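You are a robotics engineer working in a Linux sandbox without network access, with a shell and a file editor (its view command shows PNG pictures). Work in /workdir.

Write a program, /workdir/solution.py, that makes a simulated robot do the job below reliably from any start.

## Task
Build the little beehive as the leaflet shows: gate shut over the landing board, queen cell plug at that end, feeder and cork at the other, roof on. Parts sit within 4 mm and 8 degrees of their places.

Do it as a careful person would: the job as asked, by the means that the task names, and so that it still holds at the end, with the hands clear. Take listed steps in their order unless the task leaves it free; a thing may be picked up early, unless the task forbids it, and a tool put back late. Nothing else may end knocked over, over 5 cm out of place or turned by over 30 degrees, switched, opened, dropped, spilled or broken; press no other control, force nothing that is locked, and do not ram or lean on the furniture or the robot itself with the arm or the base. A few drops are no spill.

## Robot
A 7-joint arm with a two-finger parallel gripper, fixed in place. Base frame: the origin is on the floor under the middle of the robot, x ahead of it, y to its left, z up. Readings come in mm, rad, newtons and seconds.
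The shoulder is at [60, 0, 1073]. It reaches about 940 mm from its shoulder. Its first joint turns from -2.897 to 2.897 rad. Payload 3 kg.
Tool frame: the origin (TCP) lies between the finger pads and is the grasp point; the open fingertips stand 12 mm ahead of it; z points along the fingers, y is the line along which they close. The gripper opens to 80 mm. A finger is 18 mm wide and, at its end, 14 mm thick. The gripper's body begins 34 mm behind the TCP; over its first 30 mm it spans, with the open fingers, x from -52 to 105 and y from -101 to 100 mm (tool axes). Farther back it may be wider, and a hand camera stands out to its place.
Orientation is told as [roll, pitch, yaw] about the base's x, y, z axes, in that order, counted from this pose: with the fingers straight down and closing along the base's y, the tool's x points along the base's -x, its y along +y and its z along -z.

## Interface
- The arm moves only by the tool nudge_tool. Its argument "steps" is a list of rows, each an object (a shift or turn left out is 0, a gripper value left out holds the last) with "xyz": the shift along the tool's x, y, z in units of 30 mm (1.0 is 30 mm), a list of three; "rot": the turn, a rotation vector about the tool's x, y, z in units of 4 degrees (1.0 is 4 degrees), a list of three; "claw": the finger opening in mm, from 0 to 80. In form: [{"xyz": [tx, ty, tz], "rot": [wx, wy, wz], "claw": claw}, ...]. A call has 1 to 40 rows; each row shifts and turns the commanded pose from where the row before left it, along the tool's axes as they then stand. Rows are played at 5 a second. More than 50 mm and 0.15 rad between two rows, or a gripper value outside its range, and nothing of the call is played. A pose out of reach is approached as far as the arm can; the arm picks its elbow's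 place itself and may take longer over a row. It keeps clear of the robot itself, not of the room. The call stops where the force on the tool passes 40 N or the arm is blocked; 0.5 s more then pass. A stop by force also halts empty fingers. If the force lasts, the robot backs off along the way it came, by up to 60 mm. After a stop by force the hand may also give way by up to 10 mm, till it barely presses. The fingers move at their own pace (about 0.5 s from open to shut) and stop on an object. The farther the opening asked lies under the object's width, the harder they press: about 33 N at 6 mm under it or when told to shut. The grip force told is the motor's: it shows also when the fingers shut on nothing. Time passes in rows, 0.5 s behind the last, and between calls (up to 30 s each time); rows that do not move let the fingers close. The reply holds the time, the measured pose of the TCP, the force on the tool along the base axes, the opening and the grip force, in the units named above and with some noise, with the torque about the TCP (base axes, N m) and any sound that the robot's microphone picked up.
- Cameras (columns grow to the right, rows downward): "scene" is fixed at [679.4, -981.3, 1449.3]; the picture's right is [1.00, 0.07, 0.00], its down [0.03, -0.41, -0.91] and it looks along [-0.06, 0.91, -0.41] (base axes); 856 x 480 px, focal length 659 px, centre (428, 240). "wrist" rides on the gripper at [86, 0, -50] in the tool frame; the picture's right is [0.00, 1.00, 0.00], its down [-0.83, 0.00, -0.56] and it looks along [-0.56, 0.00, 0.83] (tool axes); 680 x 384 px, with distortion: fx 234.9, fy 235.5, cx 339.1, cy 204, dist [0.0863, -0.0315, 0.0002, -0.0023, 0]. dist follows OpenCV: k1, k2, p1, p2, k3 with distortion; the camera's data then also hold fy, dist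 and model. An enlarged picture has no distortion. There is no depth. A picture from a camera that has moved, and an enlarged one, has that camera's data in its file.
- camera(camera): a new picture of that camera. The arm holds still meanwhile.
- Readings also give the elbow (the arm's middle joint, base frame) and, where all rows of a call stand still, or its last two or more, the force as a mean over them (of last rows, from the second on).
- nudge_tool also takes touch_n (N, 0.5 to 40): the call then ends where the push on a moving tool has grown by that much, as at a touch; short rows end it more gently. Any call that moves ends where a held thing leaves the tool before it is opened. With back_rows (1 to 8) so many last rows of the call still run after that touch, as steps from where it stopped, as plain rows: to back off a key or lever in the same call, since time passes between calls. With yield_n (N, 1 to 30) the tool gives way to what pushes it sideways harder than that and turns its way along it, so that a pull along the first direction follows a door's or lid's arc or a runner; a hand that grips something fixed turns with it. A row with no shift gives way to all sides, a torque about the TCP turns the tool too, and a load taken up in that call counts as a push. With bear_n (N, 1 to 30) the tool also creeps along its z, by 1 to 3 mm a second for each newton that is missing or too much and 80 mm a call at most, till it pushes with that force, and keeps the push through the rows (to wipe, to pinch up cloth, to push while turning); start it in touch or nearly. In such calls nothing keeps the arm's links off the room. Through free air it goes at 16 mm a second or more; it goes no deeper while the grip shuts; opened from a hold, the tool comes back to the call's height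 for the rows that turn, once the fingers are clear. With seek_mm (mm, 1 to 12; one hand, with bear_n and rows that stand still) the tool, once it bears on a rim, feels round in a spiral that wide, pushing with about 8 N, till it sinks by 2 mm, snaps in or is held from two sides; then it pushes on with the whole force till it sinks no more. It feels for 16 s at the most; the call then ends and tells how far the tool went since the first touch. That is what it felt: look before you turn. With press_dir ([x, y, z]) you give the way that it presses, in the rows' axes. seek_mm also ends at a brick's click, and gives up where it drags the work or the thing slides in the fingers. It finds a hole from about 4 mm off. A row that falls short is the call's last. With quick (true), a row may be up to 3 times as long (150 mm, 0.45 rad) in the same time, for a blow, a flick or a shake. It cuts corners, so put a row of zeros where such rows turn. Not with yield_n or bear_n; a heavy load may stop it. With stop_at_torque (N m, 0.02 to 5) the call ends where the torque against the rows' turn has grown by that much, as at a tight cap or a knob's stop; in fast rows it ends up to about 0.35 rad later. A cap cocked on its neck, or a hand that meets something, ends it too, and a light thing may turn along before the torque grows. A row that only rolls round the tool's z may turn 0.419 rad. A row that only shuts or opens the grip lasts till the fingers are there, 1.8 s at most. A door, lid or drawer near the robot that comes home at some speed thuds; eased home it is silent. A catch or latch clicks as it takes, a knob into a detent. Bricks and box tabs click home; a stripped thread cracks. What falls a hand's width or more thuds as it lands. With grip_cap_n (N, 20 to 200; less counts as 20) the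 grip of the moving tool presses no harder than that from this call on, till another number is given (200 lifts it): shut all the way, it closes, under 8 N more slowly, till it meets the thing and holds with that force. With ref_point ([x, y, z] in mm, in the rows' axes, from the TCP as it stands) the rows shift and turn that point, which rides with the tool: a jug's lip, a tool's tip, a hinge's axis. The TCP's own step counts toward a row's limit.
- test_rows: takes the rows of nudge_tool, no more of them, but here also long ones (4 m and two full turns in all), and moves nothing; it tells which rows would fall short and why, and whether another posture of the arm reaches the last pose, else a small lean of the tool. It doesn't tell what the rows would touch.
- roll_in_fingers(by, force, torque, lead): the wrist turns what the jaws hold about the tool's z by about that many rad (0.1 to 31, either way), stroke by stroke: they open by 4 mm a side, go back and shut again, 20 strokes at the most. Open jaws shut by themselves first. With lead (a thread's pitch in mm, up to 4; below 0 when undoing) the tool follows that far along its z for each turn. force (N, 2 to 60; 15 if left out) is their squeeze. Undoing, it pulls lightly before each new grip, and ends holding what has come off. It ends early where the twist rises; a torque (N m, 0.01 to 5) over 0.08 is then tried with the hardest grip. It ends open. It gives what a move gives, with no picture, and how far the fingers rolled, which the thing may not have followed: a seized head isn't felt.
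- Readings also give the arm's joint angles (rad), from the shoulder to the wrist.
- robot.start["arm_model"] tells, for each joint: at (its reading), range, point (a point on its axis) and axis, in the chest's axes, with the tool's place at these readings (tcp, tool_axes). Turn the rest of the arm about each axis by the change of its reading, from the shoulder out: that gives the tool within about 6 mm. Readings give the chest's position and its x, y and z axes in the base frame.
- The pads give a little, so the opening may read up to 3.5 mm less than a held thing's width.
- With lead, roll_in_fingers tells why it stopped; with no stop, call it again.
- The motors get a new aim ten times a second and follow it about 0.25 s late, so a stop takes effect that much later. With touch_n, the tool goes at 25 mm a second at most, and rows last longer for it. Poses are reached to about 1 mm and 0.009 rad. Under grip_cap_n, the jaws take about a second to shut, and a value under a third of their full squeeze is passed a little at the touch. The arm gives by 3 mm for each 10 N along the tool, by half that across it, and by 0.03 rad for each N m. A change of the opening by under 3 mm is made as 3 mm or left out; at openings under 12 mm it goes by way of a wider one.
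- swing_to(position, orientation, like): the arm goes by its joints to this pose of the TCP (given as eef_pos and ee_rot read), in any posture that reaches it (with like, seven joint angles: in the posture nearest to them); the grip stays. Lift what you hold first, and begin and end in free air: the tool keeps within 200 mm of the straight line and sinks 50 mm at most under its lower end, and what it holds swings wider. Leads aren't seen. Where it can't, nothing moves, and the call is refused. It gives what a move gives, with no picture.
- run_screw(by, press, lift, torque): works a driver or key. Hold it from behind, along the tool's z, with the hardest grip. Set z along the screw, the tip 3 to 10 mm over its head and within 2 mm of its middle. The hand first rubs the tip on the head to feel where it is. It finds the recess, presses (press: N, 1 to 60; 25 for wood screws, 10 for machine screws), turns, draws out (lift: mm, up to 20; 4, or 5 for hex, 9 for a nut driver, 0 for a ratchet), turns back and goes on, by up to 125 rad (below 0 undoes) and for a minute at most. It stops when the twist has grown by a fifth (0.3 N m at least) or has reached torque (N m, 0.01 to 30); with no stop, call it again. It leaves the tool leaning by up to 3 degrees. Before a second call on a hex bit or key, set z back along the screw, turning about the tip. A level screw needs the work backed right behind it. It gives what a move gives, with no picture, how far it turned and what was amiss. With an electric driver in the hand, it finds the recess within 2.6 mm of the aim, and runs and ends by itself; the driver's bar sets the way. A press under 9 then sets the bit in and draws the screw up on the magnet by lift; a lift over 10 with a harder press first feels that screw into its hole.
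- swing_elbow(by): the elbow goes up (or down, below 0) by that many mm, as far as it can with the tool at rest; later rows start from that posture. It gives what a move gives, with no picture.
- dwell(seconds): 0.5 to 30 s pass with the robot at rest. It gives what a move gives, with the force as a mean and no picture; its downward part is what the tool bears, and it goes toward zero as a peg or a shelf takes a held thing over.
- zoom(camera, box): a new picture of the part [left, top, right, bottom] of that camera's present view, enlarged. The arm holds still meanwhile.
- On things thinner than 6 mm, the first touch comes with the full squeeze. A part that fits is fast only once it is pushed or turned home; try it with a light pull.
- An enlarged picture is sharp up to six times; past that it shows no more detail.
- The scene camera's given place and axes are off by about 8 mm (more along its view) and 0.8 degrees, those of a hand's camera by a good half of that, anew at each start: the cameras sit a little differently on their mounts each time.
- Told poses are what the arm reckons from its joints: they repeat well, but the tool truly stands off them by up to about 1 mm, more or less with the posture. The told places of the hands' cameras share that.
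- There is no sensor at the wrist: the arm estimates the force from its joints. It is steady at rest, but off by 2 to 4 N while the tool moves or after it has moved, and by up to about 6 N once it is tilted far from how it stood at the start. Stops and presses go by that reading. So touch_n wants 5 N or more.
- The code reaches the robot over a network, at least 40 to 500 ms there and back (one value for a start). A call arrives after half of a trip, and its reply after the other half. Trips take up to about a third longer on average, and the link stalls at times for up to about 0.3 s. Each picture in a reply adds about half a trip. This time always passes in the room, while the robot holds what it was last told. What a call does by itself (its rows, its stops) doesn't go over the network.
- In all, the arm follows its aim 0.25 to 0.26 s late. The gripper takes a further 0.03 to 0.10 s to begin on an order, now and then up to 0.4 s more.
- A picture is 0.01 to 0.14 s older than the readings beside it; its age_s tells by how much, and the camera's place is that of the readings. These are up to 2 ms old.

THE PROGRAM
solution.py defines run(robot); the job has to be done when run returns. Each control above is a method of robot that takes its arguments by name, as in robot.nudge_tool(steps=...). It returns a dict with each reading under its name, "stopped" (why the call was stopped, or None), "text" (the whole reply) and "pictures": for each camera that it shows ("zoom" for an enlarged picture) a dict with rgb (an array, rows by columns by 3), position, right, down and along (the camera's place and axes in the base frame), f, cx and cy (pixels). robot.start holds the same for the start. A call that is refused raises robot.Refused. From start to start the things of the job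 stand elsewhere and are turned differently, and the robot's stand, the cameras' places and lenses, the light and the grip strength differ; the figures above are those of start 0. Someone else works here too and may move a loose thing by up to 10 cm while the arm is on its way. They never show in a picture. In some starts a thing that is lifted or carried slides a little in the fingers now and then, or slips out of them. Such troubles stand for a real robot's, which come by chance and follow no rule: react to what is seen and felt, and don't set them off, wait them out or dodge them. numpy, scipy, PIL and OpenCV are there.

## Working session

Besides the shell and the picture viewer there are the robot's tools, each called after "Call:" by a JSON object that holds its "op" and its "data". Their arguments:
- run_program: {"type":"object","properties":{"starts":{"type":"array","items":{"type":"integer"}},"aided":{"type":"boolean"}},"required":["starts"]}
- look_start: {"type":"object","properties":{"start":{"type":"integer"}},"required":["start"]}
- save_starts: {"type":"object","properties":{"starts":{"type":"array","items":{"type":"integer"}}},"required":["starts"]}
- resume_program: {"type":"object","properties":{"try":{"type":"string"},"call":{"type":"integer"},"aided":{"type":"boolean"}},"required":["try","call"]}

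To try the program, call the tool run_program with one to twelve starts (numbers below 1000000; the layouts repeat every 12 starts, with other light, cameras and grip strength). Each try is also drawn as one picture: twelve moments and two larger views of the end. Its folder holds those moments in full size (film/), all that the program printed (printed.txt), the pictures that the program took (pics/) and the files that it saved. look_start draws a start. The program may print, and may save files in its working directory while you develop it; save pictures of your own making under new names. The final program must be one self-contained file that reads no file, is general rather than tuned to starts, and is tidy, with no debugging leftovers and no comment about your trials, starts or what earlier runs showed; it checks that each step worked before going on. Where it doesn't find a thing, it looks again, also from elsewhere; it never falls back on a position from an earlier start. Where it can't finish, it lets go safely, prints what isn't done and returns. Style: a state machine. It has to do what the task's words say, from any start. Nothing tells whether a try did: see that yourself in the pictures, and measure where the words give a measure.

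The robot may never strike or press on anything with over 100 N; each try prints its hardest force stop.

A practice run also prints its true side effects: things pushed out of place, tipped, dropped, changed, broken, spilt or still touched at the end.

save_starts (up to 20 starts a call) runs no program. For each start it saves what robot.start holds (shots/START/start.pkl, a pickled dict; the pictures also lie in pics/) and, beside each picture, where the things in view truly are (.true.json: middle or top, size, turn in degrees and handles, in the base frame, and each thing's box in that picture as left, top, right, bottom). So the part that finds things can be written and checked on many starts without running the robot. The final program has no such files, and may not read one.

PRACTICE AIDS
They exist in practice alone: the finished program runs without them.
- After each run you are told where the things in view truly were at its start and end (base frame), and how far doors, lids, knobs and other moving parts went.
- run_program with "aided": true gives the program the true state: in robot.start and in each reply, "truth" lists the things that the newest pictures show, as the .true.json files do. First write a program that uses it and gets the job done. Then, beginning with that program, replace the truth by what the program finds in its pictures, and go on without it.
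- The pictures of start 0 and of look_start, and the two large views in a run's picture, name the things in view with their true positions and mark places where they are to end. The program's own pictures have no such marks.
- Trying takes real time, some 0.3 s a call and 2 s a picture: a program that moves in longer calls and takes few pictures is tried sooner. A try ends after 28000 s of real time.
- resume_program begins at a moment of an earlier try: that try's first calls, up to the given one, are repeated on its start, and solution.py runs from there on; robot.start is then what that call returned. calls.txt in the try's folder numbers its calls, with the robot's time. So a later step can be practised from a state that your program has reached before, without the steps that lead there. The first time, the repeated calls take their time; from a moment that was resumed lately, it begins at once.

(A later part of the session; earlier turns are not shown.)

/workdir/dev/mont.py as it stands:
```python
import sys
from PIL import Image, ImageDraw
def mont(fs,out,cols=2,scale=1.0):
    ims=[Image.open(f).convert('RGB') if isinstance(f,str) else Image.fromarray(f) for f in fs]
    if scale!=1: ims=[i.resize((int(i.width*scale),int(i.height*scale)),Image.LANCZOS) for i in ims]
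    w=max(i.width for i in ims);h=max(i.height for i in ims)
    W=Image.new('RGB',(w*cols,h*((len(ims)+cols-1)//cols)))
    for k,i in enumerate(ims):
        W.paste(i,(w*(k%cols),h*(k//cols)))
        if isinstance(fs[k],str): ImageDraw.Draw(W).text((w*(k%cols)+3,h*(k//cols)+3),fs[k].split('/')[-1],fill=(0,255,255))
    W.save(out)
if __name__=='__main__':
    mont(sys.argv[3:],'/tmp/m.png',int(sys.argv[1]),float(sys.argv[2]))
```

View /tmp/m.png

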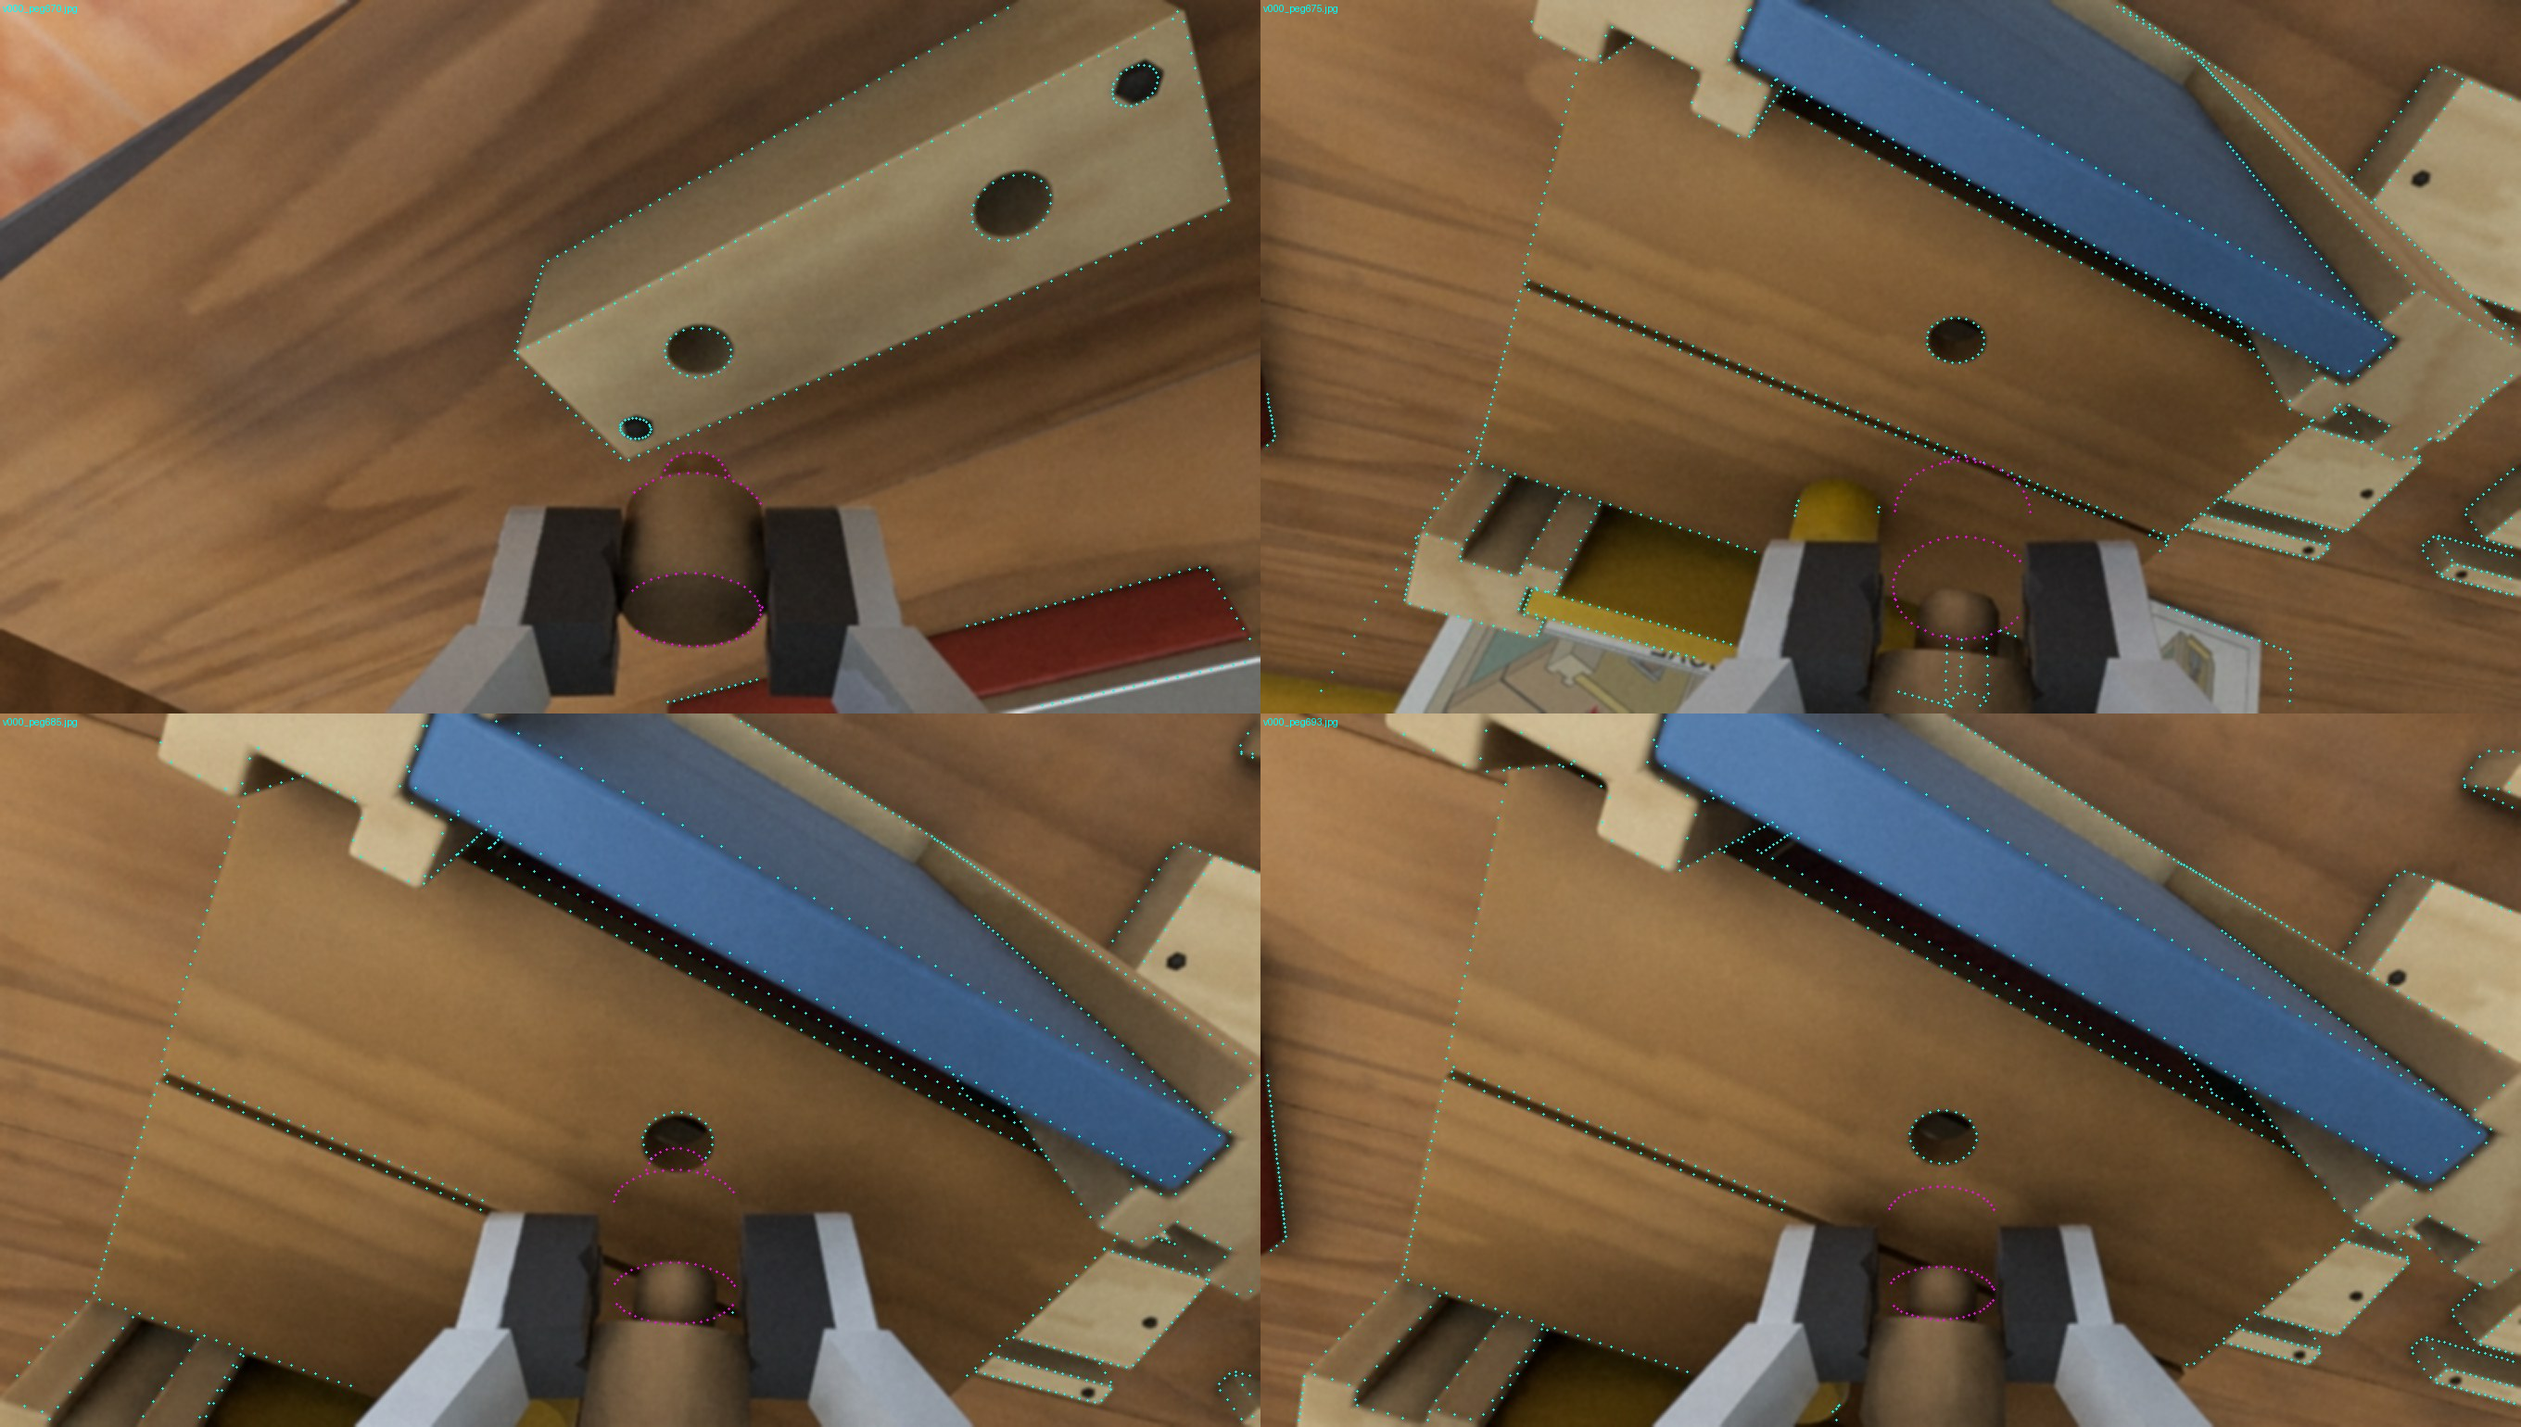

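```bash
cd /workdir; ./mkfinal; cp solution.py final_043.py; wc -l solution.py; grep -n -E "\blog\(|overlay|checkpoint|FORCE\b|DEV|open\(" solution.py | head
```

```text
undefined: set()
unused defs: []
unused attrs: set()
unused globals: set()
2637 lines; longest 120 ; over 120: 0
2636 solution.py
877:    red, green, blue = np.moveaxis(np.log(np.maximum(rgb, 0) + 4), -1, 0)
```

Call:
{"op": "run_program", "data": {"starts": [187,188,189,190,191,192,193,194,195,196,197,198]}}

```text
start 187: the program ran to its end; ended at 1083 s after 613 calls; force stops 0; side effects: none; picture: runs/043_start187/film.png
truly, at the start (base frame, mm): hive floor middle [576.0, 298.0, 816.0], turned -61.0 degrees; notched side wall middle [421.0, 407.0, 790.0], turned -45.0 degrees; notched side wall middle [470.0, 456.0, 790.0], turned -45.0 degrees; blue end wall middle [520.0, 506.0, 804.0], turned -45.0 degrees; entrance wall middle [357.0, 343.0, 804.0], turned -45.0 degrees; wax frame middle [247.0, 481.0, 782.0], turned -45.0 degrees; wax frame middle [293.0, 527.0, 782.0], turned -45.0 degrees; wax frame middle [339.0, 573.0, 782.0], turned -45.0 degrees; red feeder middle [420.0, 707.0, 782.0], turned -109.0 degrees; entrance gate middle [433.0, 188.0, 745.0], turned -115.0 degrees; cover board middle [708.0, 199.0, 748.0], turned 47.0 degrees; cover board middle [754.0, 49.0, 748.0], turned -58.0 degrees; queen cell plug middle [560.0, 97.0, 750.0], turned -119.0 degrees; cork stopper middle [732.0, -32.0, 773.0], turned -45.0 degrees; hive roof middle [907.0, 164.0, 766.0], turned 156.0 degrees
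truly, at the end (base frame, mm): hive floor middle [574.0, 297.0, 816.0], turned -61.0 degrees; notched side wall middle [619.0, 247.0, 814.0], turned 29.0 degrees; entrance wall middle [519.0, 266.0, 828.0], turned -61.0 degrees; entrance gate middle [508.0, 260.0, 809.0], turned -61.0 degrees; cover board middle [613.0, 319.0, 864.0], turned 119.0 degrees; cover board middle [560.0, 290.0, 864.0], turned -61.0 degrees; hive roof middle [586.0, 305.0, 897.0], turned -61.0 degrees; leaflet middle [763.0, 546.0, 873.0], turned -31.0 degrees
The hive is built.

start 188: the program ran to its end; ended at 1029 s after 616 calls; force stops 1, the hardest at 40 N; side effects: none; picture: runs/043_start188/film.png
truly, at the start (base frame, mm): hive floor middle [663.0, 384.0, 816.0], turned -134.0 degrees; notched side wall middle [421.0, 407.0, 790.0], turned -45.0 degrees; notched side wall middle [470.0, 456.0, 790.0], turned -45.0 degrees; blue end wall middle [520.0, 506.0, 804.0], turned -45.0 degrees; entrance wall middle [357.0, 343.0, 804.0], turned -45.0 degrees; wax frame middle [247.0, 481.0, 782.0], turned -45.0 degrees; wax frame middle [293.0, 527.0, 782.0], turned -45.0 degrees; wax frame middle [339.0, 573.0, 782.0], turned -45.0 degrees; red feeder middle [419.0, 663.0, 782.0], turned 125.0 degrees; entrance gate middle [513.0, 227.0, 745.0], turned -40.0 degrees; cover board middle [706.0, 157.0, 748.0], turned 47.0 degrees; cover board middle [774.0, 11.0, 748.0], turned -49.0 degrees; queen cell plug middle [591.0, 157.0, 750.0], turned -166.0 degrees; cork stopper middle [732.0, -32.0, 773.0], turned -45.0 degrees; hive roof middle [928.0, 114.0, 766.0], turned -55.0 degrees
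truly, at the end (base frame, mm): hive floor middle [661.0, 384.0, 816.0], turned -134.0 degrees; notched side wall middle [626.0, 326.0, 814.0], turned -44.0 degrees; blue end wall middle [726.0, 322.0, 828.0], turned -134.0 degrees; entrance gate middle [607.0, 436.0, 809.0], turned -134.0 degrees; cover board middle [650.0, 394.0, 864.0], turned 46.0 degrees; cover board middle [694.0, 354.0, 864.0], turned -134.0 degrees; hive roof middle [674.0, 374.0, 897.0], turned 46.0 degrees; leaflet middle [856.0, 538.0, 873.0], turned -45.0 degrees
Setback: the arm did not arrive (stopped in row 5: the held thing left the tool; the commanded pose is now the measured one)
Setback: the feeder slipped out of the fingers
The hive is built.

start 189: the program ran to its end; ended at 1289 s after 670 calls; force stops 0; side effects: none; picture: runs/043_start189/film.png
truly, at the start (base frame, mm): hive floor middle [586.0, -35.0, 816.0], turned -89.0 degrees; notched side wall middle [585.0, 140.0, 790.0], turned -90.0 degrees; notched side wall middle [655.0, 140.0, 790.0], turned -90.0 degrees; blue end wall middle [725.0, 140.0, 804.0], turned -90.0 degrees; entrance wall middle [495.0, 140.0, 804.0], turned -90.0 degrees; wax frame middle [515.0, 315.0, 782.0], turned -90.0 degrees; wax frame middle [580.0, 315.0, 782.0], turned -90.0 degrees; wax frame middle [645.0, 315.0, 782.0], turned -90.0 degrees; red feeder middle [878.0, 372.0, 782.0], turned -34.0 degrees; entrance gate middle [561.0, -196.0, 745.0], turned 130.0 degrees; cover board middle [665.0, -212.0, 748.0], turned 24.0 degrees; cover board middle [575.0, -397.0, 748.0], turned -95.0 degrees; queen cell plug middle [523.0, -280.0, 750.0], turned 121.0 degrees; cork stopper middle [495.0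, -390.0, 773.0], turned -90.0 degrees; hive roof middle [758.0, -495.0, 766.0], turned 45.0 degrees
truly, at the end (base frame, mm): hive floor middle [585.0, -36.0, 816.0], turned -90.0 degrees; notched side wall middle [600.0, -102.0, 814.0], turned -180.0 degrees; cover board middle [570.0, -36.0, 864.0], turned 90.0 degrees; cover board middle [630.0, -36.0, 864.0], turned -90.0 degrees; hive roof middle [601.0, -36.0, 897.0], turned 91.0 degrees; leaflet middle [952.0, 63.0, 873.0], turned -80.0 degrees
Setback: the arm did not arrive (stopped in row 4: the held thing left the tool; the commanded pose is now the measured one)
Setback: the feeder slipped out of the fingers
Setback: the roof is not where it was
The hive is built.

start 190: the program ran to its end; ended at 1009 s after 604 calls; force stops 2, the hardest at 40 N; side effects: none; picture: runs/043_start190/film.png
truly, at the start (base frame, mm): hive floor middle [618.0, 310.0, 816.0], turned -44.0 degrees; notched side wall middle [456.0, 442.0, 790.0], turned -45.0 degrees; notched side wall middle [506.0, 491.0, 790.0], turned -45.0 degrees; blue end wall middle [555.0, 541.0, 804.0], turned -45.0 degrees; entrance wall middle [392.0, 378.0, 804.0], turned -45.0 degrees; wax frame middle [283.0, 516.0, 782.0], turned -45.0 degrees; wax frame middle [329.0, 562.0, 782.0], turned -45.0 degrees; wax frame middle [375.0, 608.0, 782.0], turned -45.0 degrees; red feeder middle [543.0, 712.0, 782.0], turned -143.0 degrees; entrance gate middle [511.0, 184.0, 745.0], turned -64.0 degrees; cover board middle [765.0, 247.0, 748.0], turned 48.0 degrees; cover board middle [799.0, 79.0, 748.0], turned -45.0 degrees; queen cell plug middle [645.0, 98.0, 750.0], turned 123.0 degrees; cork stopper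 middle [767.0, 4.0, 773.0], turned -45.0 degrees; hive roof middle [922.0, 180.0, 766.0], turned 47.0 degrees
truly, at the end (base frame, mm): hive floor middle [617.0, 308.0, 816.0], turned -45.0 degrees; notched side wall middle [674.0, 272.0, 814.0], turned -135.0 degrees; entrance wall middle [572.0, 264.0, 828.0], turned -45.0 degrees; entrance gate middle [564.0, 255.0, 809.0], turned -45.0 degrees; cover board middle [648.0, 340.0, 864.0], turned 135.0 degrees; cover board middle [606.0, 298.0, 864.0], turned -45.0 degrees; hive roof middle [628.0, 319.0, 897.0], turned 135.0 degrees; leaflet middle [884.0, 548.0, 873.0], turned -48.0 degrees
The hive is built.

start 191: the program ran to its end; ended at 1250 s after 721 calls; force stops 0; side effects: none; picture: runs/043_start191/film.png
truly, at the start (base frame, mm): hive floor middle [491.0, 423.0, 816.0], turned 128.0 degrees; notched side wall middle [350.0, 548.0, 790.0], turned -45.0 degrees; notched side wall middle [400.0, 598.0, 790.0], turned -45.0 degrees; blue end wall middle [449.0, 647.0, 804.0], turned -45.0 degrees; entrance wall middle [286.0, 484.0, 804.0], turned -45.0 degrees; wax frame middle [177.0, 622.0, 782.0], turned -45.0 degrees; wax frame middle [223.0, 668.0, 782.0], turned -45.0 degrees; wax frame middle [269.0, 714.0, 782.0], turned -45.0 degrees; red feeder middle [398.0, 769.0, 782.0], turned 137.0 degrees; entrance gate middle [576.0, 292.0, 745.0], turned 117.0 degrees; cover board middle [696.0, 382.0, 748.0], turned 48.0 degrees; cover board middle [723.0, 175.0, 748.0], turned -45.0 degrees; queen cell plug middle [578.0, 191.0, 750.0], turned -31.0 degrees; cork stopper middle [661.0, 110.0, 773.0], turned -45.0 degrees; hive roof middle [913.0, 274.0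, 766.0], turned 87.0 degrees
truly, at the end (base frame, mm): hive floor middle [494.0, 424.0, 816.0], turned 128.0 degrees; notched side wall middle [524.0, 363.0, 814.0], turned -142.0 degrees; blue end wall middle [425.0, 369.0, 828.0], turned -52.0 degrees; cover board middle [461.0, 397.0, 864.0], turned 128.0 degrees; cover board middle [506.0, 434.0, 864.0], turned -52.0 degrees; hive roof middle [482.0, 415.0, 897.0], turned 129.0 degrees
Setback: the arm did not arrive (stopped in row 4: the held thing left the tool; the commanded pose is now the measured one)
Setback: the first side wall slipped out of the fingers
The hive is built.

start 192: the program ran to its end; ended at 953 s after 618 calls; force stops 0; side effects: none; picture: runs/043_start192/film.png
truly, at the start (base frame, mm): hive floor middle [561.0, 330.0, 816.0], turned 138.0 degrees; notched side wall middle [385.0, 442.0, 790.0], turned -45.0 degrees; notched side wall middle [435.0, 491.0, 790.0], turned -45.0 degrees; blue end wall middle [484.0, 541.0, 804.0], turned -45.0 degrees; entrance wall middle [322.0, 378.0, 804.0], turned -45.0 degrees; wax frame middle [212.0, 516.0, 782.0], turned -45.0 degrees; wax frame middle [258.0, 562.0, 782.0], turned -45.0 degrees; wax frame middle [304.0, 608.0, 782.0], turned -45.0 degrees; red feeder middle [578.0, 576.0, 782.0], turned 152.0 degrees; entrance gate middle [546.0, 170.0, 758.0], turned 125.0 degrees; cover board middle [752.0, 325.0, 748.0], turned 49.0 degrees; cover board middle [733.0, 103.0, 748.0], turned -43.0 degrees; queen cell plug middle [624.0, 75.0, 750.0], turned 152.0 degrees; cork stopper middle [697.0, 4.0, 773.0], turned -45.0 degrees; hive roof middle [891.0, 187.0, 766.0], turned -114.0 degrees
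truly, at the end (base frame, mm): hive floor middle [562.0, 331.0, 816.0], turned 138.0 degrees; notched side wall middle [602.0, 276.0, 814.0], turned -132.0 degrees; blue end wall middle [503.0, 265.0, 828.0], turned -42.0 degrees; cover board middle [533.0, 299.0, 864.0], turned 138.0 degrees; cover board middle [572.0, 343.0, 864.0], turned -42.0 degrees; hive roof middle [553.0, 319.0, 897.0], turned -42.0 degrees; leaflet middle [789.0, 600.0, 873.0], turned -50.0 degrees
The hive is built.

start 193: the program ran to its end; ended at 1221 s after 653 calls; force stops 0; side effects: none; picture: runs/043_start193/film.png
truly, at the start (base frame, mm): hive floor middle [546.0, 502.0, 816.0], turned 133.0 degrees; notched side wall middle [315.0, 513.0, 790.0], turned -45.0 degrees; notched side wall middle [364.0, 562.0, 790.0], turned -45.0 degrees; blue end wall middle [414.0, 612.0, 804.0], turned -45.0 degrees; entrance wall middle [251.0, 449.0, 804.0], turned -45.0 degrees; wax frame middle [141.0, 587.0, 782.0], turned -45.0 degrees; wax frame middle [187.0, 633.0, 782.0], turned -45.0 degrees; wax frame middle [233.0, 679.0, 782.0], turned -45.0 degrees; red feeder middle [361.0, 796.0, 782.0], turned 46.0 degrees; entrance gate middle [422.0, 303.0, 745.0], turned 102.0 degrees; cover board middle [604.0, 321.0, 748.0], turned 12.0 degrees; cover board middle [713.0, 121.0, 748.0], turned -25.0 degrees; queen cell plug middle [504.0, 255.0, 750.0], turned -117.0 degrees; cork stopper middle [626.0, 74.0, 773.0], turned -45.0 degrees; hive roof middle [890.0, 319.0, 766.0], turned -120.0 degrees
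truly, at the end (base frame, mm): hive floor middle [550.0, 504.0, 816.0], turned 133.0 degrees; notched side wall middle [584.0, 446.0, 814.0], turned 43.0 degrees; blue end wall middle [485.0, 443.0, 828.0], turned -47.0 degrees; cover board middle [561.0, 515.0, 864.0], turned 133.0 degrees; cover board middle [517.0, 474.0, 864.0], turned 133.0 degrees; hive roof middle [539.0, 493.0, 897.0], turned -47.0 degrees; leaflet middle [716.0, 677.0, 873.0], turned -41.0 degrees
Setback: the arm did not arrive (stopped in row 4: the held thing left the tool; the commanded pose is now the measured one)
Setback: the gate slipped out of the fingers
The hive is built.

start 194: the program ran to its end; ended at 572 s after 242 calls; force stops 0; side effects: none; picture: runs/043_start194/film.png
truly, at the start (base frame, mm): hive floor middle [491.0, 392.0, 816.0], turned 125.0 degrees; notched side wall middle [315.0, 513.0, 790.0], turned -45.0 degrees; notched side wall middle [364.0, 562.0, 790.0], turned -45.0 degrees; blue end wall middle [414.0, 612.0, 804.0], turned -45.0 degrees; entrance wall middle [251.0, 449.0, 804.0], turned -45.0 degrees; wax frame middle [141.0, 587.0, 782.0], turned -45.0 degrees; wax frame middle [187.0, 633.0, 782.0], turned -45.0 degrees; wax frame middle [233.0, 679.0, 782.0], turned -45.0 degrees; red feeder middle [367.0, 839.0, 782.0], turned 175.0 degrees; entrance gate middle [410.0, 208.0, 745.0], turned -123.0 degrees; cover board middle [629.0, 274.0, 748.0], turned -144.0 degrees; cover board middle [680.0, 106.0, 748.0], turned 138.0 degrees; queen cell plug middle [497.0, 175.0, 750.0], turned 105.0 degrees; cork stopper middle [626.0, 74.0, 773.0], turned -45.0 degrees; hive roof middle [836.0, 241.0, 766.0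], turned 42.0 degrees
truly, at the end (base frame, mm): hive floor middle [491.0, 393.0, 816.0], turned 125.0 degrees; notched side wall middle [441.0, 438.0, 814.0], turned -145.0 degrees; notched side wall middle [312.0, 533.0, 763.0], turned -56.0 degrees; blue end wall middle [414.0, 612.0, 804.0], turned -45.0 degrees; entrance wall middle [251.0, 449.0, 804.0], turned -45.0 degrees; wax frame middle [141.0, 587.0, 782.0], turned -45.0 degrees; wax frame middle [187.0, 633.0, 782.0], turned -45.0 degrees; wax frame middle [233.0, 679.0, 782.0], turned -45.0 degrees; red feeder middle [367.0, 839.0, 782.0], turned 175.0 degrees; entrance gate middle [410.0, 208.0, 745.0], turned -123.0 degrees; cover board middle [629.0, 274.0, 748.0], turned -144.0 degrees; cover board middle [680.0, 106.0, 748.0], turned 138.0 degrees; queen cell plug middle [497.0, 175.0, 750.0], turned 105.0 degrees; cork stopper middle [626.0, 74.0, 773.0], turned -45.0 degrees; hive roof middle [836.0, 241.0, 766.0], turned 42.0 degrees; leaflet middle [631.0, 637.0, 873.0], turned -55.0 degrees
Setback: the arm did not arrive (stopped in row 3: the held thing left the tool; the commanded pose is now the measured one)
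Setback: the second side wall slipped out of the fingers
Setback: there is no grip on the second side wall
Setback: there is no grip on the second side wall
Setback: there is no grip on the second side wall
Setback: there is no grip on the second side wall
Setback: there is no grip on the second side wall
Setback: there is no grip on the second side wall
Setback: there is no grip on the second side wall
Not done: second side wall, entrance wall, blue wall, gate, first frame, second frame, third frame, feeder, first cover, second cover, queen cell plug, cork, roof

start 195: the program ran to its end; ended at 1273 s after 660 calls; force stops 0; side effects: none; picture: runs/043_start195/film.png
truly, at the start (base frame, mm): hive floor middle [593.0, 309.0, 816.0], turned -43.0 degrees; notched side wall middle [421.0, 407.0, 790.0], turned -45.0 degrees; notched side wall middle [470.0, 456.0, 790.0], turned -45.0 degrees; blue end wall middle [520.0, 506.0, 804.0], turned -45.0 degrees; entrance wall middle [357.0, 343.0, 804.0], turned -45.0 degrees; wax frame middle [247.0, 481.0, 782.0], turned -45.0 degrees; wax frame middle [293.0, 527.0, 782.0], turned -45.0 degrees; wax frame middle [339.0, 573.0, 782.0], turned -45.0 degrees; red feeder middle [521.0, 683.0, 782.0], turned -63.0 degrees; entrance gate middle [676.0, 123.0, 745.0], turned 54.0 degrees; cover board middle [780.0, 259.0, 748.0], turned 47.0 degrees; cover board middle [817.0, 43.0, 748.0], turned -52.0 degrees; queen cell plug middle [534.0, 156.0, 750.0], turned 77.0 degrees; cork stopper middle [732.0, -32.0, 773.0], turned -45.0 degrees; hive roof middle [917.0, 177.0, 766.0], turned -54.0 degrees
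truly, at the end (base frame, mm): hive floor middle [591.0, 308.0, 816.0], turned -43.0 degrees; notched side wall middle [649.0, 274.0, 814.0], turned -133.0 degrees; entrance wall middle [548.0, 261.0, 828.0], turned -43.0 degrees; entrance gate middle [540.0, 253.0, 809.0], turned -43.0 degrees; cover board middle [621.0, 340.0, 864.0], turned 137.0 degrees; cover board middle [581.0, 296.0, 864.0], turned -43.0 degrees; hive roof middle [601.0, 319.0, 897.0], turned -43.0 degrees; leaflet middle [817.0, 549.0, 873.0], turned -43.0 degrees
Setback: the arm did not arrive (stopped in row 4: the held thing left the tool; the commanded pose is now the measured one)
Setback: the second side wall slipped out of the fingers
Setback: the arm did not arrive (stopped in row 5: the held thing left the tool; the commanded pose is now the measured one)
Setback: the feeder slipped out of the fingers
Setback: the arm did not arrive (stopped in row 4: the held thing left the tool; the commanded pose is now the measured one)
Setback: the first cover slipped out of the fingers
Setback: the arm did not arrive (stopped in row 16: the held thing left the tool; the commanded pose is now the measured one)
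Setback: the queen cell plug slipped out of the fingers
The hive is built.

start 196: the program ran to its end; ended at 1260 s after 623 calls; force stops 2, the hardest at 40 N; side effects: none; picture: runs/043_start196/film.png
truly, at the start (base frame, mm): hive floor middle [522.0, 311.0, 816.0], turned -43.0 degrees; notched side wall middle [385.0, 442.0, 790.0], turned -45.0 degrees; notched side wall middle [435.0, 491.0, 790.0], turned -45.0 degrees; blue end wall middle [484.0, 541.0, 804.0], turned -45.0 degrees; entrance wall middle [322.0, 378.0, 804.0], turned -45.0 degrees; wax frame middle [212.0, 516.0, 782.0], turned -45.0 degrees; wax frame middle [258.0, 562.0, 782.0], turned -45.0 degrees; wax frame middle [304.0, 608.0, 782.0], turned -45.0 degrees; red feeder middle [389.0, 726.0, 782.0], turned 120.0 degrees; entrance gate middle [552.0, 142.0, 785.0], turned -45.0 degrees; cover board middle [693.0, 244.0, 748.0], turned 40.0 degrees; cover board middle [758.0, 42.0, 748.0], turned -37.0 degrees; queen cell plug middle [578.0, 189.0, 750.0], turned -175.0 degrees; cork stopper middle [697.0, 4.0, 773.0], turned -45.0 degrees; hive roof middle [924.0, 161.0, 766.0], turned -60.0 degrees
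truly, at the end (base frame, mm): hive floor middle [522.0, 310.0, 816.0], turned -43.0 degrees; notched side wall middle [580.0, 275.0, 814.0], turned -133.0 degrees; entrance wall middle [478.0, 264.0, 828.0], turned -43.0 degrees; entrance gate middle [470.0, 255.0, 809.0], turned -43.0 degrees; cover board middle [510.0, 299.0, 864.0], turned 137.0 degrees; cover board middle [553.0, 342.0, 864.0], turned -43.0 degrees; hive roof middle [533.0, 320.0, 897.0], turned -43.0 degrees; leaflet middle [766.0, 556.0, 873.0], turned -55.0 degrees
The hive is built.

start 197: the program ran to its end; ended at 714 s after 289 calls; force stops 0; side effects: none; picture: runs/043_start197/film.png
truly, at the start (base frame, mm): hive floor middle [471.0, 363.0, 816.0], turned -46.0 degrees; notched side wall middle [350.0, 477.0, 790.0], turned -45.0 degrees; notched side wall middle [400.0, 527.0, 790.0], turned -45.0 degrees; blue end wall middle [449.0, 576.0, 804.0], turned -45.0 degrees; entrance wall middle [286.0, 414.0, 804.0], turned -45.0 degrees; wax frame middle [177.0, 552.0, 782.0], turned -45.0 degrees; wax frame middle [223.0, 598.0, 782.0], turned -45.0 degrees; wax frame middle [269.0, 643.0, 782.0], turned -45.0 degrees; red feeder middle [381.0, 735.0, 782.0], turned -171.0 degrees; entrance gate middle [589.0, 206.0, 745.0], turned 115.0 degrees; cover board middle [630.0, 315.0, 748.0], turned 58.0 degrees; cover board middle [688.0, 156.0, 748.0], turned -45.0 degrees; queen cell plug middle [575.0, 85.0, 750.0], turned -136.0 degrees; cork stopper middle [661.0, 39.0, 773.0], turned -45.0 degrees; hive roof middle [905.0, 221.0, 766.0], turned 21.0 degrees
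truly, at the end (base frame, mm): hive floor middle [472.0, 362.0, 816.0], turned -46.0 degrees; notched side wall middle [529.0, 325.0, 814.0], turned -136.0 degrees; notched side wall middle [437.0, 420.0, 814.0], turned 44.0 degrees; blue end wall middle [376.0, 536.0, 763.0], turned -68.0 degrees; entrance wall middle [427.0, 318.0, 828.0], turned -46.0 degrees; wax frame middle [177.0, 552.0, 782.0], turned -45.0 degrees; wax frame middle [223.0, 598.0, 782.0], turned -45.0 degrees; wax frame middle [269.0, 643.0, 782.0], turned -45.0 degrees; red feeder middle [381.0, 735.0, 782.0], turned -171.0 degrees; entrance gate middle [589.0, 206.0, 745.0], turned 115.0 degrees; cover board middle [630.0, 315.0, 748.0], turned 58.0 degrees; cover board middle [688.0, 156.0, 748.0], turned -45.0 degrees; queen cell plug middle [575.0, 85.0, 750.0], turned -136.0 degrees; cork stopper middle [661.0, 39.0, 773.0], turned -45.0 degrees; hive roof middle [905.0, 221.0, 766.0], turned 21.0 degrees; leaflet middle [678.0, 597.0, 873.0], turned -43.0 degrees
Setback: the arm did not arrive (stopped in row 4: the held thing left the tool; the commanded pose is now the measured one)
Setback: the blue wall slipped out of the fingers
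Setback: there is no grip on the blue wall
Setback: there is no grip on the blue wall
Setback: there is no grip on the blue wall
Setback: there is no grip on the blue wall
Setback: there is no grip on the blue wall
Setback: there is no grip on the blue wall
Setback: there is no grip on the blue wall
Not done: blue wall, gate, first frame, second frame, third frame, feeder, first cover, second cover, queen cell plug, cork, roof

start 198: the program ran to its end; ended at 1188 s after 642 calls; force stops 0; side effects: none; picture: runs/043_start198/film.png
truly, at the start (base frame, mm): hive floor middle [538.0, 376.0, 816.0], turned -39.0 degrees; notched side wall middle [385.0, 513.0, 790.0], turned -45.0 degrees; notched side wall middle [435.0, 562.0, 790.0], turned -45.0 degrees; blue end wall middle [484.0, 612.0, 804.0], turned -45.0 degrees; entrance wall middle [322.0, 449.0, 804.0], turned -45.0 degrees; wax frame middle [212.0, 587.0, 782.0], turned -45.0 degrees; wax frame middle [258.0, 633.0, 782.0], turned -45.0 degrees; wax frame middle [304.0, 679.0, 782.0], turned -45.0 degrees; red feeder middle [400.0, 771.0, 782.0], turned -179.0 degrees; entrance gate middle [449.0, 237.0, 745.0], turned 88.0 degrees; cover board middle [674.0, 297.0, 748.0], turned 48.0 degrees; cover board middle [762.0, 104.0, 748.0], turned -45.0 degrees; queen cell plug middle [609.0, 148.0, 750.0], turned -95.0 degrees; cork stopper middle [697.0, 74.0, 773.0], turned -45.0 degrees; hive roof middle [851.0, 246.0, 766.0], turned 45.0 degrees
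truly, at the end (base frame, mm): hive floor middle [535.0, 373.0, 816.0], turned -39.0 degrees; notched side wall middle [595.0, 342.0, 814.0], turned -129.0 degrees; entrance wall middle [495.0, 324.0, 828.0], turned -39.0 degrees; entrance gate middle [488.0, 314.0, 809.0], turned -39.0 degrees; cover board middle [564.0, 408.0, 864.0], turned 141.0 degrees; cover board middle [525.0, 361.0, 864.0], turned -39.0 degrees; hive roof middle [545.0, 385.0, 897.0], turned 141.0 degrees
Setback: the fingers missed the roof
The hive is built.
```

```bash
cd /workdir; ls runs/043_start194/film runs/043_start194/pics | tail -12; ls runs/043_start197/pics | tail -4; python3 dev/mont.py 2 0.9 $(ls runs/043_start194/pics/*zoom.png | tail -4 | sed -n '1p;4p') $(ls runs/043_start197/pics/*zoom.png | tail -4 | sed -n '1p;4p')
```

```text
267_zoom.json
267_zoom.png
269_zoom.json
269_zoom.png
273_zoom.json
273_zoom.png
275_zoom.json
275_zoom.png
277_zoom.json
277_zoom.png
279_zoom.json
279_zoom.png
326_zoom.json
326_zoom.png
329_zoom.json
329_zoom.png
```

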